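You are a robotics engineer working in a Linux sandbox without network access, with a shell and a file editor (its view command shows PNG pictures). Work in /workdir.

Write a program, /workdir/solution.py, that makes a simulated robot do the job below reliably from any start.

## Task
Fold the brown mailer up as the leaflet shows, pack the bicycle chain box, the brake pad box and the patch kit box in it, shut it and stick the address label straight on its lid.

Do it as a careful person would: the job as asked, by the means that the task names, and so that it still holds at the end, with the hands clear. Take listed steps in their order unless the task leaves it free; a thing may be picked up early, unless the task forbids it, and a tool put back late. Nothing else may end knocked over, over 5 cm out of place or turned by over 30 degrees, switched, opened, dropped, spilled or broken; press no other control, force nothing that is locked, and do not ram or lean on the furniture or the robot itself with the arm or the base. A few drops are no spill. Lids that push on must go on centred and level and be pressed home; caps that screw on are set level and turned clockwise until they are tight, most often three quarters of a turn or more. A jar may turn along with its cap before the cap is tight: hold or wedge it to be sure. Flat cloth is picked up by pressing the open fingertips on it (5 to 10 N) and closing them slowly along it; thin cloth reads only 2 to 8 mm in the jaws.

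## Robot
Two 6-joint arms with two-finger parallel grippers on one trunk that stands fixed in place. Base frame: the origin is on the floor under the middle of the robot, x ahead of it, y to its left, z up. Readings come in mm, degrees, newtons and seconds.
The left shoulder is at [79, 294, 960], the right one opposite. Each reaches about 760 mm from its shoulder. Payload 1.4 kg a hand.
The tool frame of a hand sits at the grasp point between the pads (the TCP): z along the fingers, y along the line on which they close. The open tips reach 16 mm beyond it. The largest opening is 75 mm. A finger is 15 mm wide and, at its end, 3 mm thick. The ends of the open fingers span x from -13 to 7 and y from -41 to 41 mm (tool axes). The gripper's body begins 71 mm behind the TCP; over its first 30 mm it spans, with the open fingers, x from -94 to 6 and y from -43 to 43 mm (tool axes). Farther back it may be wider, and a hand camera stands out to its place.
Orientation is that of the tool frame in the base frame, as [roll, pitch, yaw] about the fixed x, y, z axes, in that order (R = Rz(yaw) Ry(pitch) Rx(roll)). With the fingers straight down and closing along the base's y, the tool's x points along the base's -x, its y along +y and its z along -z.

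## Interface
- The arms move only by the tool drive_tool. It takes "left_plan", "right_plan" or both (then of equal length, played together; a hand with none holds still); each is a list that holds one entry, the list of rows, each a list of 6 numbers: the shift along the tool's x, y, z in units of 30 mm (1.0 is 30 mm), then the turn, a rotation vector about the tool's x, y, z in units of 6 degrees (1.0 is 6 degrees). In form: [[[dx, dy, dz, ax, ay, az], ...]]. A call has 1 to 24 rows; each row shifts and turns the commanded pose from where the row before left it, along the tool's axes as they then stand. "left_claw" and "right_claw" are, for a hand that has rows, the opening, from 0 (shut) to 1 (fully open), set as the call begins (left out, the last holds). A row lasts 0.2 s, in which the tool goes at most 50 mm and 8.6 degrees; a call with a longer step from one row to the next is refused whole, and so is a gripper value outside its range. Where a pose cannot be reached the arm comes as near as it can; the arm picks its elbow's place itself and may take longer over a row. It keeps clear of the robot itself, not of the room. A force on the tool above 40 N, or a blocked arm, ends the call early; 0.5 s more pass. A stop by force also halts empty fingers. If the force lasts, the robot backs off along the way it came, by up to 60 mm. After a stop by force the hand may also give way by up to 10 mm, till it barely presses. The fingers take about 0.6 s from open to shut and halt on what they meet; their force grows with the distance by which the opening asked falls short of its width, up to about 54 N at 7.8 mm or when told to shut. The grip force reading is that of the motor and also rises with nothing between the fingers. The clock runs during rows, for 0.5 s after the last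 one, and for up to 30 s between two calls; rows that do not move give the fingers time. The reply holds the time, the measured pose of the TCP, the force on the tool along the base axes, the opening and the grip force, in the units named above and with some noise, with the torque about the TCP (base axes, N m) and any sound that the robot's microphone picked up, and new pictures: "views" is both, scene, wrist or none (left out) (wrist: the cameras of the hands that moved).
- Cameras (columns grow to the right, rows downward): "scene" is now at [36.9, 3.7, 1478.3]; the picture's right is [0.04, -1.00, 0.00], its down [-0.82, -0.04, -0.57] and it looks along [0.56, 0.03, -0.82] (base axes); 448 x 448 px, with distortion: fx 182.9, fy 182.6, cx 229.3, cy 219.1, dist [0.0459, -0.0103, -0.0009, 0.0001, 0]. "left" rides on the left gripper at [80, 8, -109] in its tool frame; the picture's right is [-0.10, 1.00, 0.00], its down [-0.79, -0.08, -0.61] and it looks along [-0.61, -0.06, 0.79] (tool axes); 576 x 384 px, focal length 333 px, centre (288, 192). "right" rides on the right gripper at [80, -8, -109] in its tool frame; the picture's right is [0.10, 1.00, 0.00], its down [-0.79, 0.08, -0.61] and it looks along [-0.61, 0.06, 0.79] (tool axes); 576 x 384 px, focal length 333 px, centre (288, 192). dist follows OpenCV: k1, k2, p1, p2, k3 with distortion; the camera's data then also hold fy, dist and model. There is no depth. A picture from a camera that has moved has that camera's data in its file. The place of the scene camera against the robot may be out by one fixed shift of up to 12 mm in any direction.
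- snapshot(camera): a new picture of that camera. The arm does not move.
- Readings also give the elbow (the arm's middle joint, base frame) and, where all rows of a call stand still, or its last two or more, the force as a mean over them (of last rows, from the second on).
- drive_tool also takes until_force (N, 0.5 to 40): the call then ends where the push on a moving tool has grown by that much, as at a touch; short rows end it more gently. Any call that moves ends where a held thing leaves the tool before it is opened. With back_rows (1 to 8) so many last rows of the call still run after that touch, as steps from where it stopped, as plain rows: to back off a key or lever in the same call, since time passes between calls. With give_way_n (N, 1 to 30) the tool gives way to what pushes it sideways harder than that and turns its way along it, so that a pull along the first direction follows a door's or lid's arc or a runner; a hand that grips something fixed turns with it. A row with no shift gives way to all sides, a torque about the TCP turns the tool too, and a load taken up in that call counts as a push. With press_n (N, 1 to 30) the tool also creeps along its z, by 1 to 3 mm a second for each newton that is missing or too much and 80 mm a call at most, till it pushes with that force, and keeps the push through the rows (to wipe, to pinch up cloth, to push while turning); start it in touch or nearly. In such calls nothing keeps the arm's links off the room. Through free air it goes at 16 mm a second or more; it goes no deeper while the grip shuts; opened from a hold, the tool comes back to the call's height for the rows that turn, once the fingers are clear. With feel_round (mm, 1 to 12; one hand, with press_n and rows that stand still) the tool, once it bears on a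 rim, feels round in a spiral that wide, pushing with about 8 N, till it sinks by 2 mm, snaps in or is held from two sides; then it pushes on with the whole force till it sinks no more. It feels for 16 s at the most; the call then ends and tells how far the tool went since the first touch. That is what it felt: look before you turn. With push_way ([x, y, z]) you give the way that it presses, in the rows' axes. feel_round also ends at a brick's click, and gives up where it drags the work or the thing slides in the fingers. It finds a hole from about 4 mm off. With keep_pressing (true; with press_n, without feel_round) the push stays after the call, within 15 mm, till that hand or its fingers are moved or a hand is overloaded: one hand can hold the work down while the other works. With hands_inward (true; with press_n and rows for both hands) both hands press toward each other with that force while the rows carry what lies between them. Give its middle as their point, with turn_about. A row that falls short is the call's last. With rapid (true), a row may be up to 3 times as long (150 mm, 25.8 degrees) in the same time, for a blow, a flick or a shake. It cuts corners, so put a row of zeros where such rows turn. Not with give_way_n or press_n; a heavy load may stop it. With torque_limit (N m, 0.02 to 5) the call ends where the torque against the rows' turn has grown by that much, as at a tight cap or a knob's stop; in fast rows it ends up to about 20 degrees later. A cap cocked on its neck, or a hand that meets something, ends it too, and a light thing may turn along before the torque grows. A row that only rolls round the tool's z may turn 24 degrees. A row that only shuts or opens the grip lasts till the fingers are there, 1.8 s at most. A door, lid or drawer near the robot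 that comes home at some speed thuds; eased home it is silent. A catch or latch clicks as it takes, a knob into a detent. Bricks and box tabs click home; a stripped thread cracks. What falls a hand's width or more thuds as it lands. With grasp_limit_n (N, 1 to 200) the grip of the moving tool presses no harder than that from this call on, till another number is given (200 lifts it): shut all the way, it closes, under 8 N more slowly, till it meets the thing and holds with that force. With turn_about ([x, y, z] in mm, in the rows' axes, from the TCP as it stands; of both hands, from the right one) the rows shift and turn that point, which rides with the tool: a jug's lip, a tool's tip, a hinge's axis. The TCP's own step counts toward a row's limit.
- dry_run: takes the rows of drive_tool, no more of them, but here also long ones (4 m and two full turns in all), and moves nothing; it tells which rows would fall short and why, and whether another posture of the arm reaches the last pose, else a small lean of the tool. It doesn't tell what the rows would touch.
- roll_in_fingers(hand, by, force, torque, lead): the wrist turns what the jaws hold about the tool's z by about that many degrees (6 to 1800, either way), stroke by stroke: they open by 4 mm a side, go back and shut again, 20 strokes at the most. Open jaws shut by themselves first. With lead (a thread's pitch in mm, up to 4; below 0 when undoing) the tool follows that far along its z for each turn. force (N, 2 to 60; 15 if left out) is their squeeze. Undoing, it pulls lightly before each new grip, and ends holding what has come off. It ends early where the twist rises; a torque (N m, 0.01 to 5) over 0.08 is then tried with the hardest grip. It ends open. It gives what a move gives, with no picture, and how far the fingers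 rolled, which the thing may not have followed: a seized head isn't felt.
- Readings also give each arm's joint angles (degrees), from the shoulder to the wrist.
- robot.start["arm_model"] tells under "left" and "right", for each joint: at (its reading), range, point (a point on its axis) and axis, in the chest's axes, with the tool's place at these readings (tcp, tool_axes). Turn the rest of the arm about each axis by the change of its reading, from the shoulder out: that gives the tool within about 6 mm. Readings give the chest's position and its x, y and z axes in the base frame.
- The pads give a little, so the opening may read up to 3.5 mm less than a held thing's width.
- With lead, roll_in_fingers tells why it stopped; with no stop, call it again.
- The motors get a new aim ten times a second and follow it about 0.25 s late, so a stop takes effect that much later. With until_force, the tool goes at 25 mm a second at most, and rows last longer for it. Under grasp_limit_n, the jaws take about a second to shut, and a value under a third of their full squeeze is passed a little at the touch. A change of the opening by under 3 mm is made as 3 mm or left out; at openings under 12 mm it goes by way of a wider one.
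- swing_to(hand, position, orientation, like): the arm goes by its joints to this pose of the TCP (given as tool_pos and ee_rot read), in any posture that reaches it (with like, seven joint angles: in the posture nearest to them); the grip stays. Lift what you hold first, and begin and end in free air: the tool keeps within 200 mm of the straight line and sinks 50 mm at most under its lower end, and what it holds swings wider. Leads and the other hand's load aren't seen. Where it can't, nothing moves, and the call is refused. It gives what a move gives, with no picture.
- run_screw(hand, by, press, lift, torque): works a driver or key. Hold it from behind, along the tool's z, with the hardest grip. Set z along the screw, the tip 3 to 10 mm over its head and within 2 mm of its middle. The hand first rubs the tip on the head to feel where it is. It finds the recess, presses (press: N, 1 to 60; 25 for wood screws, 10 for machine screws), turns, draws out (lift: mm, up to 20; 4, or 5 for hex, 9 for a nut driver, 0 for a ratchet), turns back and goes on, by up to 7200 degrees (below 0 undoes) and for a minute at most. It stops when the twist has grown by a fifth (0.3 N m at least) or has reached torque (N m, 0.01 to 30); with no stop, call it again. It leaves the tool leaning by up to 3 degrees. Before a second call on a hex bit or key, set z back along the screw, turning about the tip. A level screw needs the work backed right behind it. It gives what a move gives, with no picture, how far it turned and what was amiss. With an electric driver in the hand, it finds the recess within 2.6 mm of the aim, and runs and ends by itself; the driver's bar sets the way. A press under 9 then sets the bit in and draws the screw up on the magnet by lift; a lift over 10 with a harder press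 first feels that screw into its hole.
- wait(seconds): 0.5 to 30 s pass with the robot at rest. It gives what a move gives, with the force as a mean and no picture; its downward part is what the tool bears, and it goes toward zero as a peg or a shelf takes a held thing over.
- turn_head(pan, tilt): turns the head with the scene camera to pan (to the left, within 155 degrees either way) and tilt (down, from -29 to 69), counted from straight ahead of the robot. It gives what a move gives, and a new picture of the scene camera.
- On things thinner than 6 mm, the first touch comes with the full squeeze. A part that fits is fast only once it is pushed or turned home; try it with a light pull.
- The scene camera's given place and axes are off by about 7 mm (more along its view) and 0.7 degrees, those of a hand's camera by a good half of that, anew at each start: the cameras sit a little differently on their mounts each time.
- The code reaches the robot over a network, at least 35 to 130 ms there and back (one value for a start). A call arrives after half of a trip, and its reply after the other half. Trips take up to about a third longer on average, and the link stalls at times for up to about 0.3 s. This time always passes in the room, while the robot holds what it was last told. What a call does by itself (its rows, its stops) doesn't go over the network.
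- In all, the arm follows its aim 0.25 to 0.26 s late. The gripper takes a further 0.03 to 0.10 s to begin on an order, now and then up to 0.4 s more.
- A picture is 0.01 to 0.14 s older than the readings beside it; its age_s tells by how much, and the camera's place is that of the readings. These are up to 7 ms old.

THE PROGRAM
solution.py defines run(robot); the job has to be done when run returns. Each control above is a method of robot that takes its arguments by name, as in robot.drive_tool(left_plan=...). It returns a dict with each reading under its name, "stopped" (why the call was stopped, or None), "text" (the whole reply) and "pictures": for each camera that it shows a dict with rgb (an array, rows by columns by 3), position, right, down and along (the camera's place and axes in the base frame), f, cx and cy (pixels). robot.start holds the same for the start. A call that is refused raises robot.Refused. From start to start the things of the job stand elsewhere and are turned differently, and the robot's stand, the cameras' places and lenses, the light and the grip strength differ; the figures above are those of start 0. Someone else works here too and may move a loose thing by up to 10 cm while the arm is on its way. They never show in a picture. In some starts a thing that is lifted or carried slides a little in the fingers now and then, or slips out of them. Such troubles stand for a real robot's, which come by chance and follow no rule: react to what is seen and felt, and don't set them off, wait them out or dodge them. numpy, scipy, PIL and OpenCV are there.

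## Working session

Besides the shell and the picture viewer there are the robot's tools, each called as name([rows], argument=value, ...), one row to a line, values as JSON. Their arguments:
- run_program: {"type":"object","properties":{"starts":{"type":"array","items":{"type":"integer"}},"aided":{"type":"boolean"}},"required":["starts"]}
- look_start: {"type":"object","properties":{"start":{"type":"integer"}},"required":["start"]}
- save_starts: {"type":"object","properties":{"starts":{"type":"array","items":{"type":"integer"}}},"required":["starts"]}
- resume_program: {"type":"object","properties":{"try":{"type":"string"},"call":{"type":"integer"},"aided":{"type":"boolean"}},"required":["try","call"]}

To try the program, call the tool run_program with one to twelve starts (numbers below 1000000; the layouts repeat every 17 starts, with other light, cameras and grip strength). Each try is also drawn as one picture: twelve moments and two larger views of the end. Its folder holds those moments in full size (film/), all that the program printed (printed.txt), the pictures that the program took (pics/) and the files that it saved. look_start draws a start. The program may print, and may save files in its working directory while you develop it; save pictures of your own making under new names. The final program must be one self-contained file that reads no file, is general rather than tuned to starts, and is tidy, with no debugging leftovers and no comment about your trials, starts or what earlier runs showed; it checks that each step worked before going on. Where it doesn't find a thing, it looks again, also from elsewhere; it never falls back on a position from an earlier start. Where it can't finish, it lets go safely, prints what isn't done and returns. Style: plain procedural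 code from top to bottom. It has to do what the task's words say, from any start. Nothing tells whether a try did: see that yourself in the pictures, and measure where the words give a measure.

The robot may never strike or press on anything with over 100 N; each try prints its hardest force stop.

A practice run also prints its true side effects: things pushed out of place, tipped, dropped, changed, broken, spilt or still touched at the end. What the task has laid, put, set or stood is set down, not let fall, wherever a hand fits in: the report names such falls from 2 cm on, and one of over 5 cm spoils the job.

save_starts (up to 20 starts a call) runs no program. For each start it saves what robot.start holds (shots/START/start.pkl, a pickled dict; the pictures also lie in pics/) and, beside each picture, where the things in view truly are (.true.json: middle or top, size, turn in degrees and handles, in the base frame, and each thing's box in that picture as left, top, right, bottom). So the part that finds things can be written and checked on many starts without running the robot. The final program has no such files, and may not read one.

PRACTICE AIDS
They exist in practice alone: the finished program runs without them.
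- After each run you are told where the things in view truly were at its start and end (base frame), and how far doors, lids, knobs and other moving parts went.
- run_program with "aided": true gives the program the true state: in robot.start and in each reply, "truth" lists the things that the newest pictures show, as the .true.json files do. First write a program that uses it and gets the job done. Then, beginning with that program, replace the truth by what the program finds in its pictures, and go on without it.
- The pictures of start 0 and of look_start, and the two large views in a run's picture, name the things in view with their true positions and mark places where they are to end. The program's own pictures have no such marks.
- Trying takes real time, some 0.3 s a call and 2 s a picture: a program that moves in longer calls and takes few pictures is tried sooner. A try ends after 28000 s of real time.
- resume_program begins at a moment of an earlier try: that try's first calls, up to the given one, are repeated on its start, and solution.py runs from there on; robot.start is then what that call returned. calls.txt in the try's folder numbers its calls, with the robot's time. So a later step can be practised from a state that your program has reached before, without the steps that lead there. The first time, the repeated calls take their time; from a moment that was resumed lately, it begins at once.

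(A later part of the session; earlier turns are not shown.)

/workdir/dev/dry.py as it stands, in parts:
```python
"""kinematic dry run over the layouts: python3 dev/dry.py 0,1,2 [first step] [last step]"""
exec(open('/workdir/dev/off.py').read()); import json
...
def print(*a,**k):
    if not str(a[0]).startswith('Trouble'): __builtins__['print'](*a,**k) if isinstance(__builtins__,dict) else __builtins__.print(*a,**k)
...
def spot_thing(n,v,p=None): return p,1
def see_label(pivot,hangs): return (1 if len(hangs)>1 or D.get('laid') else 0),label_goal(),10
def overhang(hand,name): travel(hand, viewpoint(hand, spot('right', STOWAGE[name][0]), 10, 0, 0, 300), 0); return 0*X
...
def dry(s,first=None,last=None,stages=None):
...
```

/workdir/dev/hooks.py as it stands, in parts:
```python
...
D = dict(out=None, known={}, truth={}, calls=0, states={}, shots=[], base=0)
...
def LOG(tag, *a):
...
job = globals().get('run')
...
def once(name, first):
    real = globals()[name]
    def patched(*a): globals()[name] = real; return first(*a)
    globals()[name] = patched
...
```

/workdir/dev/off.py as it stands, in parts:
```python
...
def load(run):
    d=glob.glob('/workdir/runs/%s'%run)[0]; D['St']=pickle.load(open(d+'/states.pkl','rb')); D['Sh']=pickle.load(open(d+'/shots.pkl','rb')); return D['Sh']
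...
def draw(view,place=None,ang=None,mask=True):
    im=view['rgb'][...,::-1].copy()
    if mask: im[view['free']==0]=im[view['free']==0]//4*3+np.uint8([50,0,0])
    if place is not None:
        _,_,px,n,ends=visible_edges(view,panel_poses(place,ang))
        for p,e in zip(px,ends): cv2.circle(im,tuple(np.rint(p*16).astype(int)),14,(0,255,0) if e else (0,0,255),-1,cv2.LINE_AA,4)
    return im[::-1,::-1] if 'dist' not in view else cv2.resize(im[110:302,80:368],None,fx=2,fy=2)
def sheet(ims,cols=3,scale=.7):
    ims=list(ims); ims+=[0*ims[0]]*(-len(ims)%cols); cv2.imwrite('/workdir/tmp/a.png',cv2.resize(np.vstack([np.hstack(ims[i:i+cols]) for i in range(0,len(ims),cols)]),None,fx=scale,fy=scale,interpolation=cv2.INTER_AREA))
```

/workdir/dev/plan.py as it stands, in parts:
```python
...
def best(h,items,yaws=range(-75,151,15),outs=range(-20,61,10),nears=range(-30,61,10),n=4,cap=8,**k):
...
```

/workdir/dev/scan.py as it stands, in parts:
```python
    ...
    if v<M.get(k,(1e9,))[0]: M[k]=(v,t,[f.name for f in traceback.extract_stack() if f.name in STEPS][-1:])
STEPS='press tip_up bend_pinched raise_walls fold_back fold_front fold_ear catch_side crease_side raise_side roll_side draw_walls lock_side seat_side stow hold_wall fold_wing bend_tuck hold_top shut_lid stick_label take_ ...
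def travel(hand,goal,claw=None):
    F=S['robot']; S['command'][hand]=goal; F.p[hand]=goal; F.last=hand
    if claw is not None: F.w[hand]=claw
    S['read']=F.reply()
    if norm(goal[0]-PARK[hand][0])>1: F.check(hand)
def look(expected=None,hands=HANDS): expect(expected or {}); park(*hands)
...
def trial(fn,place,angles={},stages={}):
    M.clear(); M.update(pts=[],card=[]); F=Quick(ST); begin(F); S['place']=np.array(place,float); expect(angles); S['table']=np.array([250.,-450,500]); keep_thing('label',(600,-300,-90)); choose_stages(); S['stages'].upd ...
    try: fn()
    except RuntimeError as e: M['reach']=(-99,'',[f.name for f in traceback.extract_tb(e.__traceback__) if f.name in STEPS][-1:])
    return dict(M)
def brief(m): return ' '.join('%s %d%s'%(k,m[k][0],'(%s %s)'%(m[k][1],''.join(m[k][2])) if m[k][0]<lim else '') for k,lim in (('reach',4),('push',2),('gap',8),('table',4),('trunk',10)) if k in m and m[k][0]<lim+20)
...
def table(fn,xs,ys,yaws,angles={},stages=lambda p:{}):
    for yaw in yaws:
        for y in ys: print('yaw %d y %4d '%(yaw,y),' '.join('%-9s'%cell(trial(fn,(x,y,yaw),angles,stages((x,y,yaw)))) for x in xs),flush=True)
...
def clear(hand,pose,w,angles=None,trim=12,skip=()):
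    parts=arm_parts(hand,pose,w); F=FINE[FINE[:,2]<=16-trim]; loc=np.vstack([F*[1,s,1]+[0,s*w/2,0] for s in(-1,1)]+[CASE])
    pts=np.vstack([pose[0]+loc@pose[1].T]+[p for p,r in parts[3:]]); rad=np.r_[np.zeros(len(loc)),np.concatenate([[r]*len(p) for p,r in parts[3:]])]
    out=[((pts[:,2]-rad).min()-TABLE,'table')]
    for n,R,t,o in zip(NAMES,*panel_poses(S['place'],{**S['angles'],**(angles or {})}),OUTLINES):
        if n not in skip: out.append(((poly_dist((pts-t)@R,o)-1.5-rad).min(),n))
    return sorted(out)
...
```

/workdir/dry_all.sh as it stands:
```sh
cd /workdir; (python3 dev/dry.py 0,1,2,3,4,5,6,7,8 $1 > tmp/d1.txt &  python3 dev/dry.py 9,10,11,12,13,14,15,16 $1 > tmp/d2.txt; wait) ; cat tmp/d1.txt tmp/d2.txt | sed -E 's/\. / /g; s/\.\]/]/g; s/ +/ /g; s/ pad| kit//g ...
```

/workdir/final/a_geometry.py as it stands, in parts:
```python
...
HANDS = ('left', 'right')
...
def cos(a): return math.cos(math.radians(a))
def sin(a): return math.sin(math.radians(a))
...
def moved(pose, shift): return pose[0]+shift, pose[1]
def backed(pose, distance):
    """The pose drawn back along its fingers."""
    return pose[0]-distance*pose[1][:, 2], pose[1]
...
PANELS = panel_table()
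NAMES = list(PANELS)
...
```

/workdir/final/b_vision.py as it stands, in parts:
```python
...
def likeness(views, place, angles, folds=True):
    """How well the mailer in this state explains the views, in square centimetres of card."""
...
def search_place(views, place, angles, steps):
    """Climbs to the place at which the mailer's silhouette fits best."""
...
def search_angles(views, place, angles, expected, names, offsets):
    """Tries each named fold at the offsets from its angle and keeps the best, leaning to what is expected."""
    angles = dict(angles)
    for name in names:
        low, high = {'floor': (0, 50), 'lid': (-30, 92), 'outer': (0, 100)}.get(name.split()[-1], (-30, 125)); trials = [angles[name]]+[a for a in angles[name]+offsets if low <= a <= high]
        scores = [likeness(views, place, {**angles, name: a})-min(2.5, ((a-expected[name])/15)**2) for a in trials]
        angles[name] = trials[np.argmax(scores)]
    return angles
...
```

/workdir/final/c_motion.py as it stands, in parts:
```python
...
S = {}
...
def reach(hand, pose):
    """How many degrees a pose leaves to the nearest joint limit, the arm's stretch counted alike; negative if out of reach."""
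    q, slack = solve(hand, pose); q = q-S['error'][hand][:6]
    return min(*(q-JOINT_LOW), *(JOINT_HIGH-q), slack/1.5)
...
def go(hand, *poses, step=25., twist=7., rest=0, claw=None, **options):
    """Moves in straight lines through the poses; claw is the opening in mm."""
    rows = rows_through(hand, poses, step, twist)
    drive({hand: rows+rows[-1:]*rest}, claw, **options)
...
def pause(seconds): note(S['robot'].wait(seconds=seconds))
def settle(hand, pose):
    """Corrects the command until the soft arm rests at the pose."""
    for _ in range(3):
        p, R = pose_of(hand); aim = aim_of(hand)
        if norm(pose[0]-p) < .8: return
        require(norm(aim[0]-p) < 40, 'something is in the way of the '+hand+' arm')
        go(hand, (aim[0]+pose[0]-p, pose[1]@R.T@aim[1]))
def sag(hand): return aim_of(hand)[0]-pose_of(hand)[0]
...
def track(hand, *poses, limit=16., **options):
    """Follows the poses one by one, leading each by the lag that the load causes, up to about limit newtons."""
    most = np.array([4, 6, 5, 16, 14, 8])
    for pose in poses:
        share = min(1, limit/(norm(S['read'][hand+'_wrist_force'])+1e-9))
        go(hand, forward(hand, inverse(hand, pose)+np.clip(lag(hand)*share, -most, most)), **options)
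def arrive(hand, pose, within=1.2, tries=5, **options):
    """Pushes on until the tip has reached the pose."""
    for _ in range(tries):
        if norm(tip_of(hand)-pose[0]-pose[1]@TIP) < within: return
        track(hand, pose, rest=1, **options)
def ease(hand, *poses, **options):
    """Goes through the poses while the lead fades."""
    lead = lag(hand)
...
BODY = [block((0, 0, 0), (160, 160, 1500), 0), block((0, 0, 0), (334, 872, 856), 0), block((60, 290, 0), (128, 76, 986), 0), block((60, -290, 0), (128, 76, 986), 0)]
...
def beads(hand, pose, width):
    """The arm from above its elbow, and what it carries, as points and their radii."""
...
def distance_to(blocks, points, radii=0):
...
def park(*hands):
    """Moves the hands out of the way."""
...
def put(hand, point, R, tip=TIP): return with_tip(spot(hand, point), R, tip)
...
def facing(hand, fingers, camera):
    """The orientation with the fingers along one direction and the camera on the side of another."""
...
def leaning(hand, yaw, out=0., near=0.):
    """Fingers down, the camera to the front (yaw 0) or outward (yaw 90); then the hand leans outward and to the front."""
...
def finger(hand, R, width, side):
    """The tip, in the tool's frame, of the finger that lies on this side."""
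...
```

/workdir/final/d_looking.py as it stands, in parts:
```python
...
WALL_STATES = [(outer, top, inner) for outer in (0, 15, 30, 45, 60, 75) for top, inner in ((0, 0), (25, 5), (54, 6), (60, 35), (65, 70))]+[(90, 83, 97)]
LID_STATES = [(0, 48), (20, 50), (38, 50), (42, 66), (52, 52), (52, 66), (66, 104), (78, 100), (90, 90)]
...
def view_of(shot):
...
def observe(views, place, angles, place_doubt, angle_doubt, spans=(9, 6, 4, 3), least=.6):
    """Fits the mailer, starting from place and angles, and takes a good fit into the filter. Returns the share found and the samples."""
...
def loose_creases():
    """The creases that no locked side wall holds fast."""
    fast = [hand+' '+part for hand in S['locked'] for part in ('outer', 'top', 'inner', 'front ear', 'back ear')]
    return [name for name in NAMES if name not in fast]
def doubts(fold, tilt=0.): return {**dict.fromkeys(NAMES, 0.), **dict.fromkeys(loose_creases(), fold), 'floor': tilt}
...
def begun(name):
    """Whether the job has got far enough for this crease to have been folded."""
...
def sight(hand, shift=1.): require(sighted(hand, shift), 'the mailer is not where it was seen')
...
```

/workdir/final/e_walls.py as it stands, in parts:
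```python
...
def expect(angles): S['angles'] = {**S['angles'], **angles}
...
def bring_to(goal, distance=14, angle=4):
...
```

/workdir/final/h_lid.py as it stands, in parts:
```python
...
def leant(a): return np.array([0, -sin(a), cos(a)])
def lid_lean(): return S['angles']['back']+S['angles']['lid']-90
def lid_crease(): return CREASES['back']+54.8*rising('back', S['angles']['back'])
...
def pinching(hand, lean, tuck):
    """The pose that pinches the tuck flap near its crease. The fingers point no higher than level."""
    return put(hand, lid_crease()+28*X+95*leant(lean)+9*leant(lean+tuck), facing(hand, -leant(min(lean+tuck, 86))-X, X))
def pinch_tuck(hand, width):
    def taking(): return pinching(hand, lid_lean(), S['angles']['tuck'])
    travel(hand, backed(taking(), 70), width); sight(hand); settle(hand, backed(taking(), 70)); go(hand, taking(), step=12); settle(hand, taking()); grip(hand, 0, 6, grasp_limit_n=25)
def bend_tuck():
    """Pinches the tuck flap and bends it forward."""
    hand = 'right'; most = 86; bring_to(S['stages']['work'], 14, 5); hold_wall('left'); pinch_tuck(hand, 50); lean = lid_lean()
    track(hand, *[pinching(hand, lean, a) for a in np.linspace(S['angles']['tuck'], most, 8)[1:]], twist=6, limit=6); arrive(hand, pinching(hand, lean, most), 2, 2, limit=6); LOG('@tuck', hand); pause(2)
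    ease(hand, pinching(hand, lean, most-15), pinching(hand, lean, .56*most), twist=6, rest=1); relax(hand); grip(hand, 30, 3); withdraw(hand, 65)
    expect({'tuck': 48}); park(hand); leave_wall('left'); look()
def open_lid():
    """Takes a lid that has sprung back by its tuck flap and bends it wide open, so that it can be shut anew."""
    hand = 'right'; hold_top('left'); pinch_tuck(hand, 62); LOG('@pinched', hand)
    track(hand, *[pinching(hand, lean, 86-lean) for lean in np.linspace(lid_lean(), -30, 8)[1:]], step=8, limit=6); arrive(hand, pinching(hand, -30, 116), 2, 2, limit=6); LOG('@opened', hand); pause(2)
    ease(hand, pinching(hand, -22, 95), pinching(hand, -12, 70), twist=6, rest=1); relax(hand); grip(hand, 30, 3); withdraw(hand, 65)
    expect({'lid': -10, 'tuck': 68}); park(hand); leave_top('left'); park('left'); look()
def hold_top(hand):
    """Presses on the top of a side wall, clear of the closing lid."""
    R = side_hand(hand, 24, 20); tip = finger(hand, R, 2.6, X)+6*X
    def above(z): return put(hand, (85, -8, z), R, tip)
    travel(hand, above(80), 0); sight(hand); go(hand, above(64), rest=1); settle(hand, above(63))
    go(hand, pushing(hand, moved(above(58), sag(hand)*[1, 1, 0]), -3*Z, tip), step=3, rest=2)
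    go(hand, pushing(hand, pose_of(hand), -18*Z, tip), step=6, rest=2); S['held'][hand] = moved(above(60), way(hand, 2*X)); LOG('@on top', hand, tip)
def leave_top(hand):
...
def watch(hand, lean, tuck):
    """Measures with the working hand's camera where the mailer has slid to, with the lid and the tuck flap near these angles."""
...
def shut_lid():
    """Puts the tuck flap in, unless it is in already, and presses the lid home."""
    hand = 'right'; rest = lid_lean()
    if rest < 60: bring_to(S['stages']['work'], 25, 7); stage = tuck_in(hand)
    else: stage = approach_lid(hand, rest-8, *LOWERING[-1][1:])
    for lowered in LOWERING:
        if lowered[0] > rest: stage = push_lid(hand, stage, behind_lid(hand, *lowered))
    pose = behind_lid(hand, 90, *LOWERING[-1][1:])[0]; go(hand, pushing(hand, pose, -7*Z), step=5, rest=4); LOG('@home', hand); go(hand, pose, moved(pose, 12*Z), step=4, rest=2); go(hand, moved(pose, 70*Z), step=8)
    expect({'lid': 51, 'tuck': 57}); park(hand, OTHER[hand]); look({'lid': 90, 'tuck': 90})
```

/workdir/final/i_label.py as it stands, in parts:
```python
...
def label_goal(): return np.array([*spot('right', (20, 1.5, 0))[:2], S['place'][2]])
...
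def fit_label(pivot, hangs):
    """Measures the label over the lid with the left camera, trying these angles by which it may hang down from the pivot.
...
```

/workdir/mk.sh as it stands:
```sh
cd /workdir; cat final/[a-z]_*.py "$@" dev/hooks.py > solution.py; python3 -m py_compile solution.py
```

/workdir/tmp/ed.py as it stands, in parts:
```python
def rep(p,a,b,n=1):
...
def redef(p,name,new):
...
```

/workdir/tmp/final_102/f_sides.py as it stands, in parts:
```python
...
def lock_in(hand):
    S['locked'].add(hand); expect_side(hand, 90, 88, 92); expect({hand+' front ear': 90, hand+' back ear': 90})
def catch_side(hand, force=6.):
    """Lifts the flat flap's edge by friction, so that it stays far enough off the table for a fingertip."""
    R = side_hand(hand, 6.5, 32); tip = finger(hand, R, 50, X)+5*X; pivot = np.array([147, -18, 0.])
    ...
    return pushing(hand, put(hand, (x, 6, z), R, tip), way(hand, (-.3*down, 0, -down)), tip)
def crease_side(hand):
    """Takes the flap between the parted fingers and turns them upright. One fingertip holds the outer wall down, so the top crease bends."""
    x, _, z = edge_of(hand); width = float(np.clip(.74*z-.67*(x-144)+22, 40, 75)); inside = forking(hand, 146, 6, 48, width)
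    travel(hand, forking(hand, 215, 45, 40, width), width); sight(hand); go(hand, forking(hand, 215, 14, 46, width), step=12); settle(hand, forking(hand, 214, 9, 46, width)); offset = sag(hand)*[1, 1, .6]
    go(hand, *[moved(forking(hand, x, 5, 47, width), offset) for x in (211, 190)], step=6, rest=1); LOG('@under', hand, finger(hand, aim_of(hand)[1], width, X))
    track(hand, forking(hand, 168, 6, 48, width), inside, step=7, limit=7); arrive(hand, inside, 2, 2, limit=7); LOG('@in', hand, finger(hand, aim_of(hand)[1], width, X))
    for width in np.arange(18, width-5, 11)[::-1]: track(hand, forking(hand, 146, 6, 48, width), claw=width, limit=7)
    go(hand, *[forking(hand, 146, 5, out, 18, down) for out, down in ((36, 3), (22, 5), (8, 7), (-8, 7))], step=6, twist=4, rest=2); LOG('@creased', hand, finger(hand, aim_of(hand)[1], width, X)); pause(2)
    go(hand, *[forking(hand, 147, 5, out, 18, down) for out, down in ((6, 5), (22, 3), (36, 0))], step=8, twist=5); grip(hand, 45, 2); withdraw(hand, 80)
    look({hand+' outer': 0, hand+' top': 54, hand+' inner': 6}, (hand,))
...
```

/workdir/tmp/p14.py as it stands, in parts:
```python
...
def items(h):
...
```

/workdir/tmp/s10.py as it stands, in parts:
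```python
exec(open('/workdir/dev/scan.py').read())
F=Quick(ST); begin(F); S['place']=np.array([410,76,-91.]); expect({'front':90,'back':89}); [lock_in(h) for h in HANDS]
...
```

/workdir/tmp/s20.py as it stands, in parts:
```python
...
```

```bash
cd /workdir && cat > tmp/e4.py <<'EOF'
exec(open('/workdir/tmp/ed.py').read())
redef('d_','read_mailer','''def search_folds(views, place, angles, expected, names, steps):
    """The place and the angles of the named folds that explain the views best, searched from these."""
    for hand in HANDS:
        if hand+' outer' in names and begun(hand+' outer'):
            trials = [angles]+[{**angles, hand+' outer': outer, hand+' top': top, hand+' inner': inner} for outer, top, inner in WALL_STATES]
            angles = max(trials, key=lambda trial: likeness(views, place, trial)+3*(trial is angles))
    for offsets, among in ((np.arange(-120, 121, 12), list(filter(begun, names))), (np.array([-16, -8, -4, 4, 8, 16]), names)):
        angles = search_angles(views, place, angles, expected, among, offsets); place = search_place(views, place, angles, steps)
    return place, angles
def read_mailer(views, changed):
    """Measures place and fold angles in the views, starting from what was seen last and from the changes that are expected."""
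    expected = {**S['angles'], **changed}; guesses = [expected, S['angles']]; best = (-1,)
    names = [name for name in loose_creases() if (name in changed or not S['held']) and (name != 'floor' or expected['floor'] > 1)]
    if 'lid' in names and min(expected[hand+' wing'] for hand in HANDS) > 60: guesses += [{**expected, 'lid': lid, 'tuck': tuck} for lid, tuck in LID_STATES]
    starts = [(search_place(views, S['place'], angles, (2,) if S['held'] else (32, 16, 8, 4, 2)), angles) for angles in guesses]; starts.sort(key=lambda start: -likeness(views, *start))
    if S['held']: searches = [(*starts[0], (1,)), (S['place'], starts[0][1], ())]
    else: searches = [(*start, (4, 2, 1)) for start in starts[:4]]
    doubt = {**doubts(6., 6.*('floor' in names)), 'lid': 3}
    for place, angles, steps in searches:
        found = search_folds(views, place, angles, expected, names, steps); share = observe(views, *found, (10, 10, 5), doubt, least=np.inf)[0]
        if share > best[0]+.03: best = (share, found)
        if share > .88: break
    return observe(views, *best[1], (10, 10, 5), doubt)[0]''')
EOF
python3 tmp/e4.py; for w in "crease_side,tip_up,shut_lid,recover"; do (python3 tmp/s20.py 0 $w > tmp/o1.txt & python3 tmp/s20.py 1 $w > tmp/o2.txt; wait); done; sort tmp/o1.txt tmp/o2.txt | sed -E 's/\[ +/[/g; s/ +/ /g; s/crease_side/cs/' | awk -F'|' '{split($2,a," "); split($3,b," "); if (a[1]<0.89 || b[1]<0.89 || $3 ~ / l[-+]/) print}'
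```

```text
cs 1 315 356 | 0.87 [-2 1 0] rwt-34 riw-7 (1s) | 0.87 [-2 1 0] rwt-34 riw-7 (2s)
cs 2 312 427 | 0.79 [-5 -9 1] rwt-23 riw-7 (1s) | 0.91 [-3 -2 0] rwt-35 riw-10 (2s)
recover 1 301 1100 | 0.87 [0 -1 0] (2s) | 0.92 [1 -1 0] (3s)
recover 1 315 1012 | 0.86 [1 -1 -1] (2s) | 0.86 [1 -1 -1] (8s)
recover 1 315 1027 | 0.88 [-1 1 0] (1s) | 0.88 [-1 1 0] (5s)
recover 1 315 1042 | 0.88 [1 0 0] (2s) | 0.88 [1 0 0] (3s)
recover 1 315 997 | 0.85 [-1 2 0] (2s) | 0.84 [-1 2 0] (6s)
recover 2 302 957 | 0.06 [84 107 -112] l+131 tf+13 (1s) | 0.13 [84 107 -112] l+131 tf+13 (7s)
recover 2 316 918 | 0.75 [0 0 0] l-40 tf+24 (1s) | 0.92 [0 0 0] (3s)
recover 2 316 930 | 0.75 [0 0 0] l-40 tf+25 (2s) | 0.83 [-1 0 0] l+50 tf+14 (8s)
recover 2 316 942 | 0.77 [0 -1 1] l-39 tf+24 (1s) | 0.90 [0 0 1] l+53 tf+13 (6s)
recover 2 316 954 | 0.72 [0 0 0] l-39 tf+24 (2s) | 0.96 [0 0 0] (8s)
shut_lid 1 315 860 | 0.82 [-1 0 -1] tf-28 (2s) | 0.95 [0 0 0] (3s)
tip_up 1 303 152 | 0.71 [0 1 0] (0s) | 0.92 [-2 0 0] (1s)
```

```bash
cd /workdir && cat > tmp/s21.py <<'EOF'
exec(open('/workdir/dev/off.py').read())
ims=[]
for run,c,by,shots,St,ch,true,g,known in pickle.load(open('/workdir/tmp/looks.pkl','rb')):
    if run=='102_start316' and c in (930,942):
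        S.update(pickle.loads(St)); views=[view_of(dict(s,rgb=cv2.imdecode(s['rgb'],1))) for s in shots]; print(ch,{k:round(v) for k,v in S['angles'].items()},known['l'],known['tf']); A=dict(S['angles']); P=S['place']
        print([(l,t,round(likeness(views,P,{**A,'lid':l,'tuck':t}))) for l,t in LID_STATES+[(known['l'],known['tf'])]])
        print(read_mailer(views,ch),S['angles']['lid'],S['angles']['tuck'],likeness(views,S['place'],S['angles'])); ims+=[draw(v,S['place'],S['angles']) for v in views]
sheet([np.ascontiguousarray(i) for i in ims],2,1)
EOF
python3 tmp/s21.py
```

```text
{} {'floor': 0, 'front': 91, 'back': 117, 'lid': -3, 'tuck': 97, 'left front ear': 90, 'left back ear': 90, 'left wing': 96, 'left outer': 90, 'left top': 88, 'left inner': 92, 'right front ear': 90, 'right back ear': 90, 'right wing': 111, 'right outer': 90, 'right top': 88, 'right inner': 92} 37.0 72.5
[(0, 48, 194), (20, 50, 83), (38, 50, -2), (42, 66, 17), (52, 52, -1), (52, 66, 26), (66, 104, 129), (78, 100, 136), (90, 90, 153), (37.0, 72.5, 47)]
0.8322147651006712 87.95655122796609 87.03010101144157 532.8169
{} {'floor': 0, 'front': 88, 'back': 117, 'lid': -3, 'tuck': 98, 'left front ear': 90, 'left back ear': 90, 'left wing': 97, 'left outer': 90, 'left top': 88, 'left inner': 92, 'right front ear': 90, 'right back ear': 90, 'right wing': 102, 'right outer': 90, 'right top': 88, 'right inner': 92} 37.0 72.2
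[(0, 48, 242), (20, 50, 107), (38, 50, 14), (42, 66, 35), (52, 52, 14), (52, 66, 46), (66, 104, 166), (78, 100, 172), (90, 90, 195), (37.0, 72.2, 68)]
0.8963210702341137 90.3534092495741 85.24977679509846 559.31323
```

View /workdir/tmp/a.png

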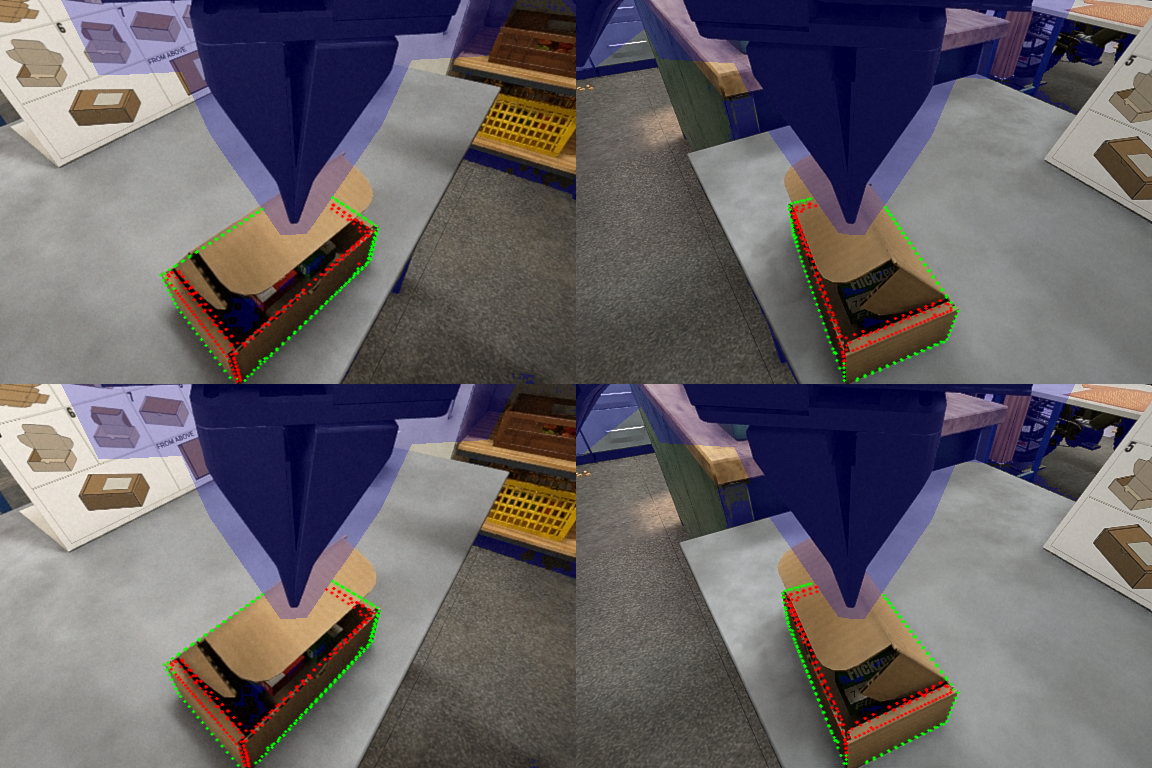

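```bash
cd /workdir && grep -hE "^[0-9]+ look .*low=.*row=" runs/10[12]_start3*/out.txt | grep -E "liw=[89].*riw=[89]" | sed -E 's/.*\| fw[=~]([0-9]+) bw[=~]([0-9]+).*/\1 \2/' | sort | uniq -c | sort -rn | head -20
cat > tmp/e5.py <<'EOF'
exec(open('/workdir/tmp/ed.py').read())
redef('d_','read_mailer','''def read_mailer(views, changed):
    """Measures place and fold angles in the views, starting from what was seen last and from the changes that are expected."""
    expected = {**S['angles'], **changed}; guesses = [expected, S['angles']]
    names = [name for name in loose_creases() if (name in changed or not S['held']) and (name != 'floor' or expected['floor'] > 1)]
    if 'lid' in names and min(expected[hand+' wing'] for hand in HANDS) > 60: guesses += [{**expected, 'lid': lid, 'tuck': tuck} for lid, tuck in LID_STATES]
    starts = [(search_place(views, S['place'], angles, (2,) if S['held'] else (32, 16, 8, 4, 2)), angles) for angles in guesses]; starts.sort(key=lambda start: -likeness(views, *start))
    def fitted(found, least): return observe(views, *found, (10, 10, 5), {**doubts(6., 6.*('floor' in names)), 'lid': 3}, least=least)[0]
    if S['held']:
        moving = search_folds(views, *starts[0], expected, names, (1,)); staying = search_folds(views, S['place'], starts[0][1], expected, names, ())
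        return fitted(max(moving, staying, key=lambda found: fitted(found, np.inf)), .6)
    searched = [search_folds(views, *start, expected, names, (4, 2, 1)) for start in starts[:1+len(starts)//4]]
    return fitted(max(searched, key=lambda found: likeness(views, *found)), .6)''')
rep('d_',"""for part in ('outer', 'top', 'inner', 'front ear', 'back ear')]
    return [name for name in NAMES if name not in fast]""","""for part in ('outer', 'top', 'inner', 'front ear', 'back ear')]+['front', 'back']*(len(S['locked']) == 2)
    return [name for name in NAMES if name not in fast]""")
rep('f_',"""expect({hand+' front ear': 90, hand+' back ear': 90})
""","""expect({hand+' front ear': 90, hand+' back ear': 90})
    if len(S['locked']) == 2: expect({'front': 90, 'back': 90})
""")
EOF
python3 tmp/e5.py; sed -i "s/S.update(pickle.loads(St)); views/S.update(pickle.loads(St)); S['angles'].update({'front':90,'back':90} if len(S['locked'])==2 and f is new else {}); views/" tmp/s20.py;  for w in "crease_side,tip_up,shut_lid,recover,bend_tuck,carry"; do (python3 tmp/s20.py 0 $w > tmp/o1.txt & python3 tmp/s20.py 1 $w > tmp/o2.txt; wait); done; sort tmp/o1.txt tmp/o2.txt | sed -E 's/\[ +/[/g; s/ +/ /g; s/crease_side/cs/' | awk -F'|' '{split($2,a," "); split($3,b," "); if (a[1]<0.89 || b[1]<0.91 || $3 ~ / l[-+]/) print}' | grep -v "^cs\|^tip_up"
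```

```text
    102 89 89
     42 90 89
     22 89 91
     13 90 91
     12 89 90
      6 91 91
      4 91 90
      4 90 90
      2 91 89
carry 1 301 1079 | 0.91 [-2 1 0] (1s) | 0.84 [-2 0 0] (3s)
carry 1 315 903 | 0.87 [1 1 0] (1s) | 0.90 [1 1 0] (2s)
carry 1 315 928 | 0.89 [1 1 0] (1s) | 0.89 [1 1 0] (2s)
carry 1 315 949 | 0.90 [-1 0 0] (1s) | 0.90 [-1 1 0] (3s)
carry 1 315 955 | 0.86 [1 -1 0] llw-12 (1s) | 0.93 [1 -1 0] fw+15 llw-13 (2s)
carry 1 315 976 | 0.85 [0 0 0] (1s) | 0.82 [-1 0 0] (4s)
carry 1 315 982 | 0.83 [1 0 0] llw-10 rlw+8 (1s) | 0.81 [2 0 0] llw-10 rlw+9 (2s)
recover 1 301 1100 | 0.85 [0 -1 0] (1s) | 0.90 [2 -2 0] (3s)
recover 1 315 1012 | 0.85 [2 -1 -1] (1s) | 0.83 [2 -1 -1] (2s)
recover 1 315 1027 | 0.86 [-1 1 0] (1s) | 0.85 [-1 0 0] (4s)
recover 1 315 1042 | 0.89 [1 0 0] (1s) | 0.88 [1 0 0] (2s)
recover 1 315 997 | 0.86 [-1 1 0] (1s) | 0.82 [-1 1 0] (4s)
recover 2 302 957 | 0.03 [84 107 -112] l+131 tf+13 (1s) | 0.06 [84 107 -112] l+131 tf+13 (3s)
recover 2 316 930 | 0.72 [0 0 0] l-39 tf+24 (1s) | 0.95 [0 1 0] (5s)
recover 2 316 942 | 0.77 [0 -1 1] l-40 tf+25 (1s) | 0.95 [-1 0 0] (5s)
recover 2 316 954 | 0.72 [0 0 0] l-39 tf+24 (1s) | 0.97 [0 1 0] (5s)
shut_lid 1 301 926 | 0.81 [-1 1 0] tf-38 (1s) | 0.92 [-2 1 0] (2s)
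shut_lid 1 302 955 | 0.96 [0 0 0] (1s) | 0.90 [0 0 0] (3s)
shut_lid 1 315 860 | 0.84 [0 1 -1] tf-28 (1s) | 0.92 [-1 0 0] (2s)
```

```bash
cd /workdir && python3 - <<'EOF'
s=open('dev/dry.py').read()
s=s.replace("def see_label(pivot,hangs): return (1 if len(hangs)>1 or D.get('laid') else 0),label_goal(),10","def fit_label(pivot,hangs): return 1,label_goal(),10\ndef watch(hand,l,t): expect({'lid':l,'tuck':t})")
open('dev/dry.py','w').write(s)
s=open('dev/scan.py').read().replace("shut_lid stick_label","shut_lid open_lid lay_label smooth_label"); open('dev/scan.py','w').write(s)
EOF
cat > tmp/s22.py <<'EOF'
exec(open('/workdir/dev/scan.py').read())
base={'front':90,'back':90,**{h+' '+k:v for h in HANDS for k,v in (('front ear',90),('back ear',90),('outer',90),('top',88),('inner',92),('wing',95))}}
for lid,tuck in ((30,50),(42,66),(52,52),(55,75)):
    A={**base,'lid':lid,'tuck':tuck}; print(lid,tuck); table(open_lid,(392,410,428),(56,76,96),(-91,),A)
    S['place']=np.array([410,76,-91.]); S['angles'].update(A)
    for b in (70,45,25,0): print('  back',b,[(round(d),n) for d,n in clear('right',backed(pinching('right',lid,tuck),b),62,trim=0)[:3]])
for l in (20,0,-15,-30): S['angles'].update(lid=l,tuck=86-l); print(l,[(round(d),n) for d,n in clear('right',pinching('right',l,86-l),3,trim=0,skip=('tuck',))[:3]])
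for lid in (-20,-10,10,24,66): print('shut',lid); table(shut_lid,(392,410,428),(56,96),(-97,-85),{**base,'lid':lid,'tuck':68})
EOF
python3 tmp/s22.py
```

```text
30 50
yaw -91 y   56  rj4-10    rj4-8     rj4-6    
yaw -91 y   76  rj4-6     rj4-4     rj4-2    
yaw -91 y   96  rj4-2     rj4-1     rj40     
  back 70 [(35, 'right wing'), (35, 'tuck'), (56, 'right outer')]
  back 45 [(20, 'right wing'), (29, 'tuck'), (46, 'lid')]
  back 25 [(17, 'right wing'), (29, 'tuck'), (35, 'lid')]
  back 0 [(15, 'right wing'), (22, 'lid'), (26, 'tuck')]
42 66
yaw -91 y   56  Xopen_l   Xopen_l   Xopen_l  
yaw -91 y   76  Xopen_l   Xopen_l   rj4-22   
yaw -91 y   96  rj4-21    rj4-20    rj4-17   
  back 70 [(26, 'tuck'), (38, 'right wing'), (40, 'right outer')]
  back 45 [(15, 'tuck'), (22, 'right wing'), (33, 'front')]
  back 25 [(14, 'tuck'), (19, 'right wing'), (27, 'front')]
  back 0 [(14, 'tuck'), (18, 'right wing'), (20, 'front')]
52 52
yaw -91 y   56  Xopen_l   Xopen_l   Xopen_l  
yaw -91 y   76  Xopen_l   Xopen_l   Xopen_l  
yaw -91 y   96  Xopen_l   Xopen_l   rj4-21   
  back 70 [(27, 'tuck'), (38, 'right outer'), (39, 'front')]
  back 45 [(18, 'tuck'), (27, 'front'), (31, 'right wing')]
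  back 25 [(17, 'tuck'), (20, 'front'), (26, 'right wing')]
  back 0 [(13, 'front'), (17, 'tuck'), (25, 'right wing')]
55 75
yaw -91 y   56  Xopen_l   Xopen_l   Xopen_l  
yaw -91 y   76  Xopen_l   Xopen_l   Xopen_l  
yaw -91 y   96  Xopen_l   Xopen_l   Xopen_l  
  back 70 [(26, 'tuck'), (35, 'right outer'), (36, 'front')]
  back 45 [(5, 'tuck'), (21, 'front'), (28, 'right inner')]
  back 25 [(2, 'tuck'), (14, 'front'), (25, 'right inner')]
  back 0 [(2, 'tuck'), (6, 'front'), (23, 'lid')]
20 [(3, 'lid'), (17, 'right wing'), (49, 'right top')]
0 [(1, 'right wing'), (3, 'lid'), (54, 'right top')]
-15 [(-1, 'right wing'), (2, 'lid'), (51, 'right top')]
-30 [(-1, 'right wing'), (0, 'lid'), (42, 'right top')]
shut -20
yaw -97 y   56  ok25      ok21      ok16     
yaw -97 y   96  ok20      ok15      ok6      
yaw -85 y   56  ok9       rj40      rj40     
yaw -85 y   96  ok2       ok2       Xshut_l  
shut -10
yaw -97 y   56  ok27      ok23      ok19     
yaw -97 y   96  ok22      ok18      ok11     
yaw -85 y   56  ok13      ok5       rj40     
yaw -85 y   96  ok8       ok2       ok2      
shut 10
yaw -97 y   56  ok31      ok28      ok24     
yaw -97 y   96  ok26      ok23      ok18     
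yaw -85 y   56  ok19      ok14      ok8      
yaw -85 y   96  ok18      ok12      ok2      
shut 24
yaw -97 y   56  ok32      ok29      ok25     
yaw -97 y   96  ok28      ok24      ok20     
yaw -85 y   56  ok24      ok20      ok15     
yaw -85 y   96  ok20      ok15      ok7      
shut 66
yaw -97 y   56  ok48      ok47      ok45     
yaw -97 y   96  ok44      ok43      ok41     
yaw -85 y   56  ok48      ok46      ok44     
yaw -85 y   96  ok44      ok42      ok40     
```

```bash
cd /workdir && cat > tmp/s23.py <<'EOF'
exec(open('/workdir/dev/scan.py').read())
print(PANELS['right wing'][3],PANELS['tuck'][3],PANELS['lid'][3])
base={'front':90,'back':90,**{h+' '+k:v for h in HANDS for k,v in (('front ear',90),('back ear',90),('outer',90),('top',88),('inner',92),('wing',95))}}
trial(lambda:0,(410,76,-91),base)
def pin(hand,lean,tuck,slant,top,cam,x,r):
    al=leant(min(lean+tuck,top)); return put(hand, lid_crease()+x*X+95*leant(lean)+r*leant(lean+tuck), facing(hand, -cos(slant)*al-sin(slant)*X, cam*(cos(slant)*X-sin(slant)*al)))
for hand in HANDS[::-1]:
 for cam in (1,-1):
  for top in (75,90,105):
    out=''
    for slant in (45,60,75,90):
        m=[];b=[];c=[]
        for lid,tuck in ((42,66),(52,52),(37,73),(0,70),(-30,100)):
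            S['angles'].update(lid=lid,tuck=tuck); p=pin(hand,lid,tuck,slant,top,cam,45,14)
            for k in (0,60) if lid>0 else (0,):
                q=backed(p,k); m.append(reach(hand,q)); b.append(distance_to(BODY,*beads(hand,q,50))); c.append(clear(hand,q,50 if lid>0 else 3,trim=0,skip=() if lid>0 else ('tuck',))[0])
        out+=' | s%d r%d b%d %d %s'%(slant,min(m),min(b),*min(c))
    print(hand,cam,top,out)
EOF
python3 tmp/s23.py
```

```text
[(77, 107), (80.3, 107), (90.9, 110.1), (102.2, 117.5), (113.8, 132.1), (123.3, 147.6), (123.3, 176.5), (77, 192)] [(72.8, 199), (72.8, 226), (70.3, 236), (63.3, 244.3), (50, 248.2), (-50, 248.2), (-63.3, 244.3), (-70.3, 236), (-72.8, 226), (-72.8, 199)] [(80, 104), (77, 107), (77, 199), (-77, 199), (-77, 107), (-80, 104)]
right 1 75  | s45 r-8 b17 0 right wing | s60 r-20 b16 0 right wing | s75 r-22 b13 -1 right wing | s90 r-20 b49 -1 right wing
right 1 90  | s45 r-39 b-32 0 right wing | s60 r-43 b-32 0 right wing | s75 r-36 b-8 -1 right wing | s90 r-23 b46 -1 right wing
right 1 105  | s45 r-55 b-69 0 right wing | s60 r-56 b-45 0 right wing | s75 r-45 b-5 -1 right wing | s90 r-24 b48 -1 right wing
right -1 75  | s45 r-16 b17 -1 right wing | s60 r-14 b26 -1 right wing | s75 r-8 b59 -1 right wing | s90 r-6 b95 -1 lid
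right -1 90  | s45 r-42 b-32 -1 right wing | s60 r-32 b10 -1 right wing | s75 r-18 b49 -1 right wing | s90 r-4 b95 -1 right wing
right -1 105  | s45 r-57 b-32 -1 right wing | s60 r-44 b13 -1 right wing | s75 r-26 b55 -1 right wing | s90 r-3 b96 -1 lid
left 1 75  | s45 r-58 b-52 0 left wing | s60 r-24 b-11 0 left wing | s75 r-28 b28 -1 left wing | s90 r-42 b101 -1 left wing
left 1 90  | s45 r-88 b-61 0 left wing | s60 r-66 b-32 0 left wing | s75 r-41 b-6 -1 left wing | s90 r-42 b102 -2 table
left 1 105  | s45 r-91 b-96 0 left wing | s60 r-82 b-55 0 left wing | s75 r-105 b0 -21 table | s90 r-42 b102 -13 table
left -1 75  | s45 r-16 b8 -1 left wing | s60 r-3 b40 -1 left wing | s75 r1 b66 -1 left wing | s90 r-66 b96 -13 table
left -1 90  | s45 r-56 b-32 -1 left wing | s60 r-33 b15 -1 left wing | s75 r-17 b57 -1 left wing | s90 r-66 b96 -2 table
left -1 105  | s45 r-75 b-35 -1 left wing | s60 r-63 b24 -1 left wing | s75 r-90 b63 -3 table | s90 r-66 b96 -1 lid
```

```bash
cd /workdir && cat > tmp/e6.py <<'EOF'
exec(open('/workdir/tmp/ed.py').read())
redef('h_','pinching',''); redef('h_','pinch_tuck','')
old=open('/workdir/tmp/final_102/h_lid.py').read(); redef('h_','bend_tuck',old[old.index('def bend_tuck'):old.index('def hold_top')])
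redef('h_','open_lid','''def open_lid():
    """Pushes a lid that has sprung back wide open by the edge of its tuck flap, so that it can be shut anew."""
    hand = 'right'; R = leaning(hand, 90, 20, 36); rest = lid_lean()
    def at_edge(lean, gap=0): return put(hand, lid_crease()+95*leant(lean)+49*leant(lean+S['angles']['tuck'])-gap*Y, R, finger(hand, R, 15, Y)-20*Z)
    hold_top('left'); travel(hand, backed(at_edge(rest, 25), 50), 0); sight(hand); go(hand, at_edge(rest, 25), step=12); settle(hand, at_edge(rest, 25)); go(hand, moved(at_edge(rest, 5), sag(hand)), step=8)
    for lean in np.linspace(rest, -32, 8)[1:]: track(hand, at_edge(lean), step=7, limit=7); LOG('@opening', hand)
    arrive(hand, at_edge(-32), 2, 2, limit=7); LOG('@opened', hand); pause(2)
    ease(hand, *[at_edge(lean) for lean in (-20, -8, 4)], step=8); go(hand, at_edge(10, 20), backed(at_edge(10, 20), 50))
    expect({'lid': -5}); park(hand); leave_top('left'); park('left'); look()''')
EOF
python3 tmp/e6.py; cat > tmp/s22.py <<'EOF'
exec(open('/workdir/dev/scan.py').read())
base={'front':90,'back':90,**{h+' '+k:v for h in HANDS for k,v in (('front ear',90),('back ear',90),('outer',90),('top',88),('inner',92),('wing',95))}}
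for lid,tuck in ((30,50),(42,66),(52,52),(55,75)):
    A={**base,'lid':lid,'tuck':tuck}; print(lid,tuck,brief(trial(open_lid,(410,76,-91),A))); table(open_lid,(392,410,428),(56,96),(-91,),A)
    S['place']=np.array([410,76,-91.]); S['angles'].update(A); hand='right'; R = leaning(hand, 90, 20, 36)
    def at_edge(lean, gap=0): return put(hand, lid_crease()+95*leant(lean)+49*leant(lean+S['angles']['tuck'])-gap*Y, R, finger(hand, R, 15, Y)-20*Z)
    print([[(round(d),n) for d,n in clear('right',at_edge(l,g),0,{'lid':l},trim=0)[:2]] for l,g in ((lid,25),(lid,0),(10,0),(-32,0))])
for lid in (-12,): print('shut',lid); table(shut_lid,(392,410,428),(56,76,96),(-97,-91,-85),{**base,'lid':lid,'tuck':68})
EOF
python3 tmp/s22.py
```

```text
30 50 gap 22 trunk 26
yaw -91 y   56  ok33      ok31      ok28     
yaw -91 y   96  ok27      ok24      ok21     
[[(22, 'tuck'), (66, 'lid')], [(0, 'tuck'), (41, 'lid')], [(-1, 'tuck'), (34, 'lid')], [(-1, 'tuck'), (24, 'lid')]]
42 66 gap 24 trunk 18
yaw -91 y   56  ok35      ok33      ok30     
yaw -91 y   96  ok29      ok26      ok23     
[[(22, 'tuck'), (45, 'front')], [(0, 'tuck'), (32, 'front')], [(0, 'tuck'), (40, 'lid')], [(-1, 'tuck'), (27, 'lid')]]
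52 52 gap 22 trunk 12
yaw -91 y   56  ok33      ok31      ok28     
yaw -91 y   96  T0        ok24      ok21     
[[(22, 'tuck'), (49, 'front')], [(0, 'tuck'), (31, 'front')], [(0, 'tuck'), (35, 'lid')], [(-1, 'tuck'), (25, 'lid')]]
55 75 gap 25 trunk 15
yaw -91 y   56  ok36      ok34      ok31     
yaw -91 y   96  T4        ok27      ok25     
[[(22, 'tuck'), (34, 'front')], [(0, 'tuck'), (10, 'front')], [(0, 'tuck'), (42, 'lid')], [(-1, 'tuck'), (29, 'lid')]]
shut -12
yaw -97 y   56  ok27      ok23      ok18     
yaw -97 y   76  ok24      ok20      ok15     
yaw -97 y   96  ok22      ok17      ok10     
yaw -91 y   56  ok22      ok17      ok10     
yaw -91 y   76  ok19      ok14      ok4      
yaw -91 y   96  ok17      ok10      ok2      
yaw -85 y   56  ok12      ok4       rj40     
yaw -85 y   76  ok11      rj41      rj41     
yaw -85 y   96  ok7       ok2       ok2      
```

```bash
cd /workdir && head -1 runs/102_start300/out.txt; python3 - <<'EOF'
exec(open('/workdir/tmp/ed.py').read())
rep('h_','R = leaning(hand, 90, 20, 36)','R = leaning(hand, 90, 20, 32)'); rep('h_','backed(at_edge(rest, 25), 50)','backed(at_edge(rest, 25), 42)')
rep('h_',"bring_to(S['stages']['work'], 25, 7); stage","bring_to(S['stages']['work'], 16, 6); stage")
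EOF
sh dry_all.sh | grep -v "^==" | sort | uniq -c | sort -rn | head -40;  grep -h "^==" tmp/d1.txt tmp/d2.txt | grep -E "CRASH|TROUBLE" | cut -c1-300
```

```text
/workdir/runs/102_start300
      1  pushlimit r rock_loose>pushing -4; limit r rock_loose>rock_loose 0 j6
      1  limit r rock_loose>rock_loose 0 j6; pushlimit r rock_loose>pushing -5
      1  limit r bend_tuck 0 j4; limit r rock_loose>rock_loose 0 j6; pushlimit r rock_loose>pushing -5
      1  feeder r shift_box>pick 9
      1  feeder r shift_box>pick 2; feeder r shift_box>set_down 0
      1  card-feeder travel 0
```

```bash
cd /workdir && cat > dev/f3.py <<'EOF'
def main(robot):
    global STEERING
    D['strict']=0; D['tries']=4; import os; n=int(os.getcwd().split('start')[-1])
    bad={410:((38,60,9,38),(48,60,12,36),(60,60,18,30)),415:STEERING[:3]+((52,115,24,34),(55,130,28,33),(62,132,30,31))}.get(n)
    if bad:
        real=shut_lid; full=STEERING
        def spoiled():
            global STEERING
            STEERING=bad; LOG('SABOTAGE')
            try: real()
            finally: STEERING=full
        once('shut_lid',spoiled)
    job(robot)
EOF
sh mk.sh dev/f3.py; rm -rf tmp/final_103; cp -r final tmp/final_103
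```

```text
(no output)
```

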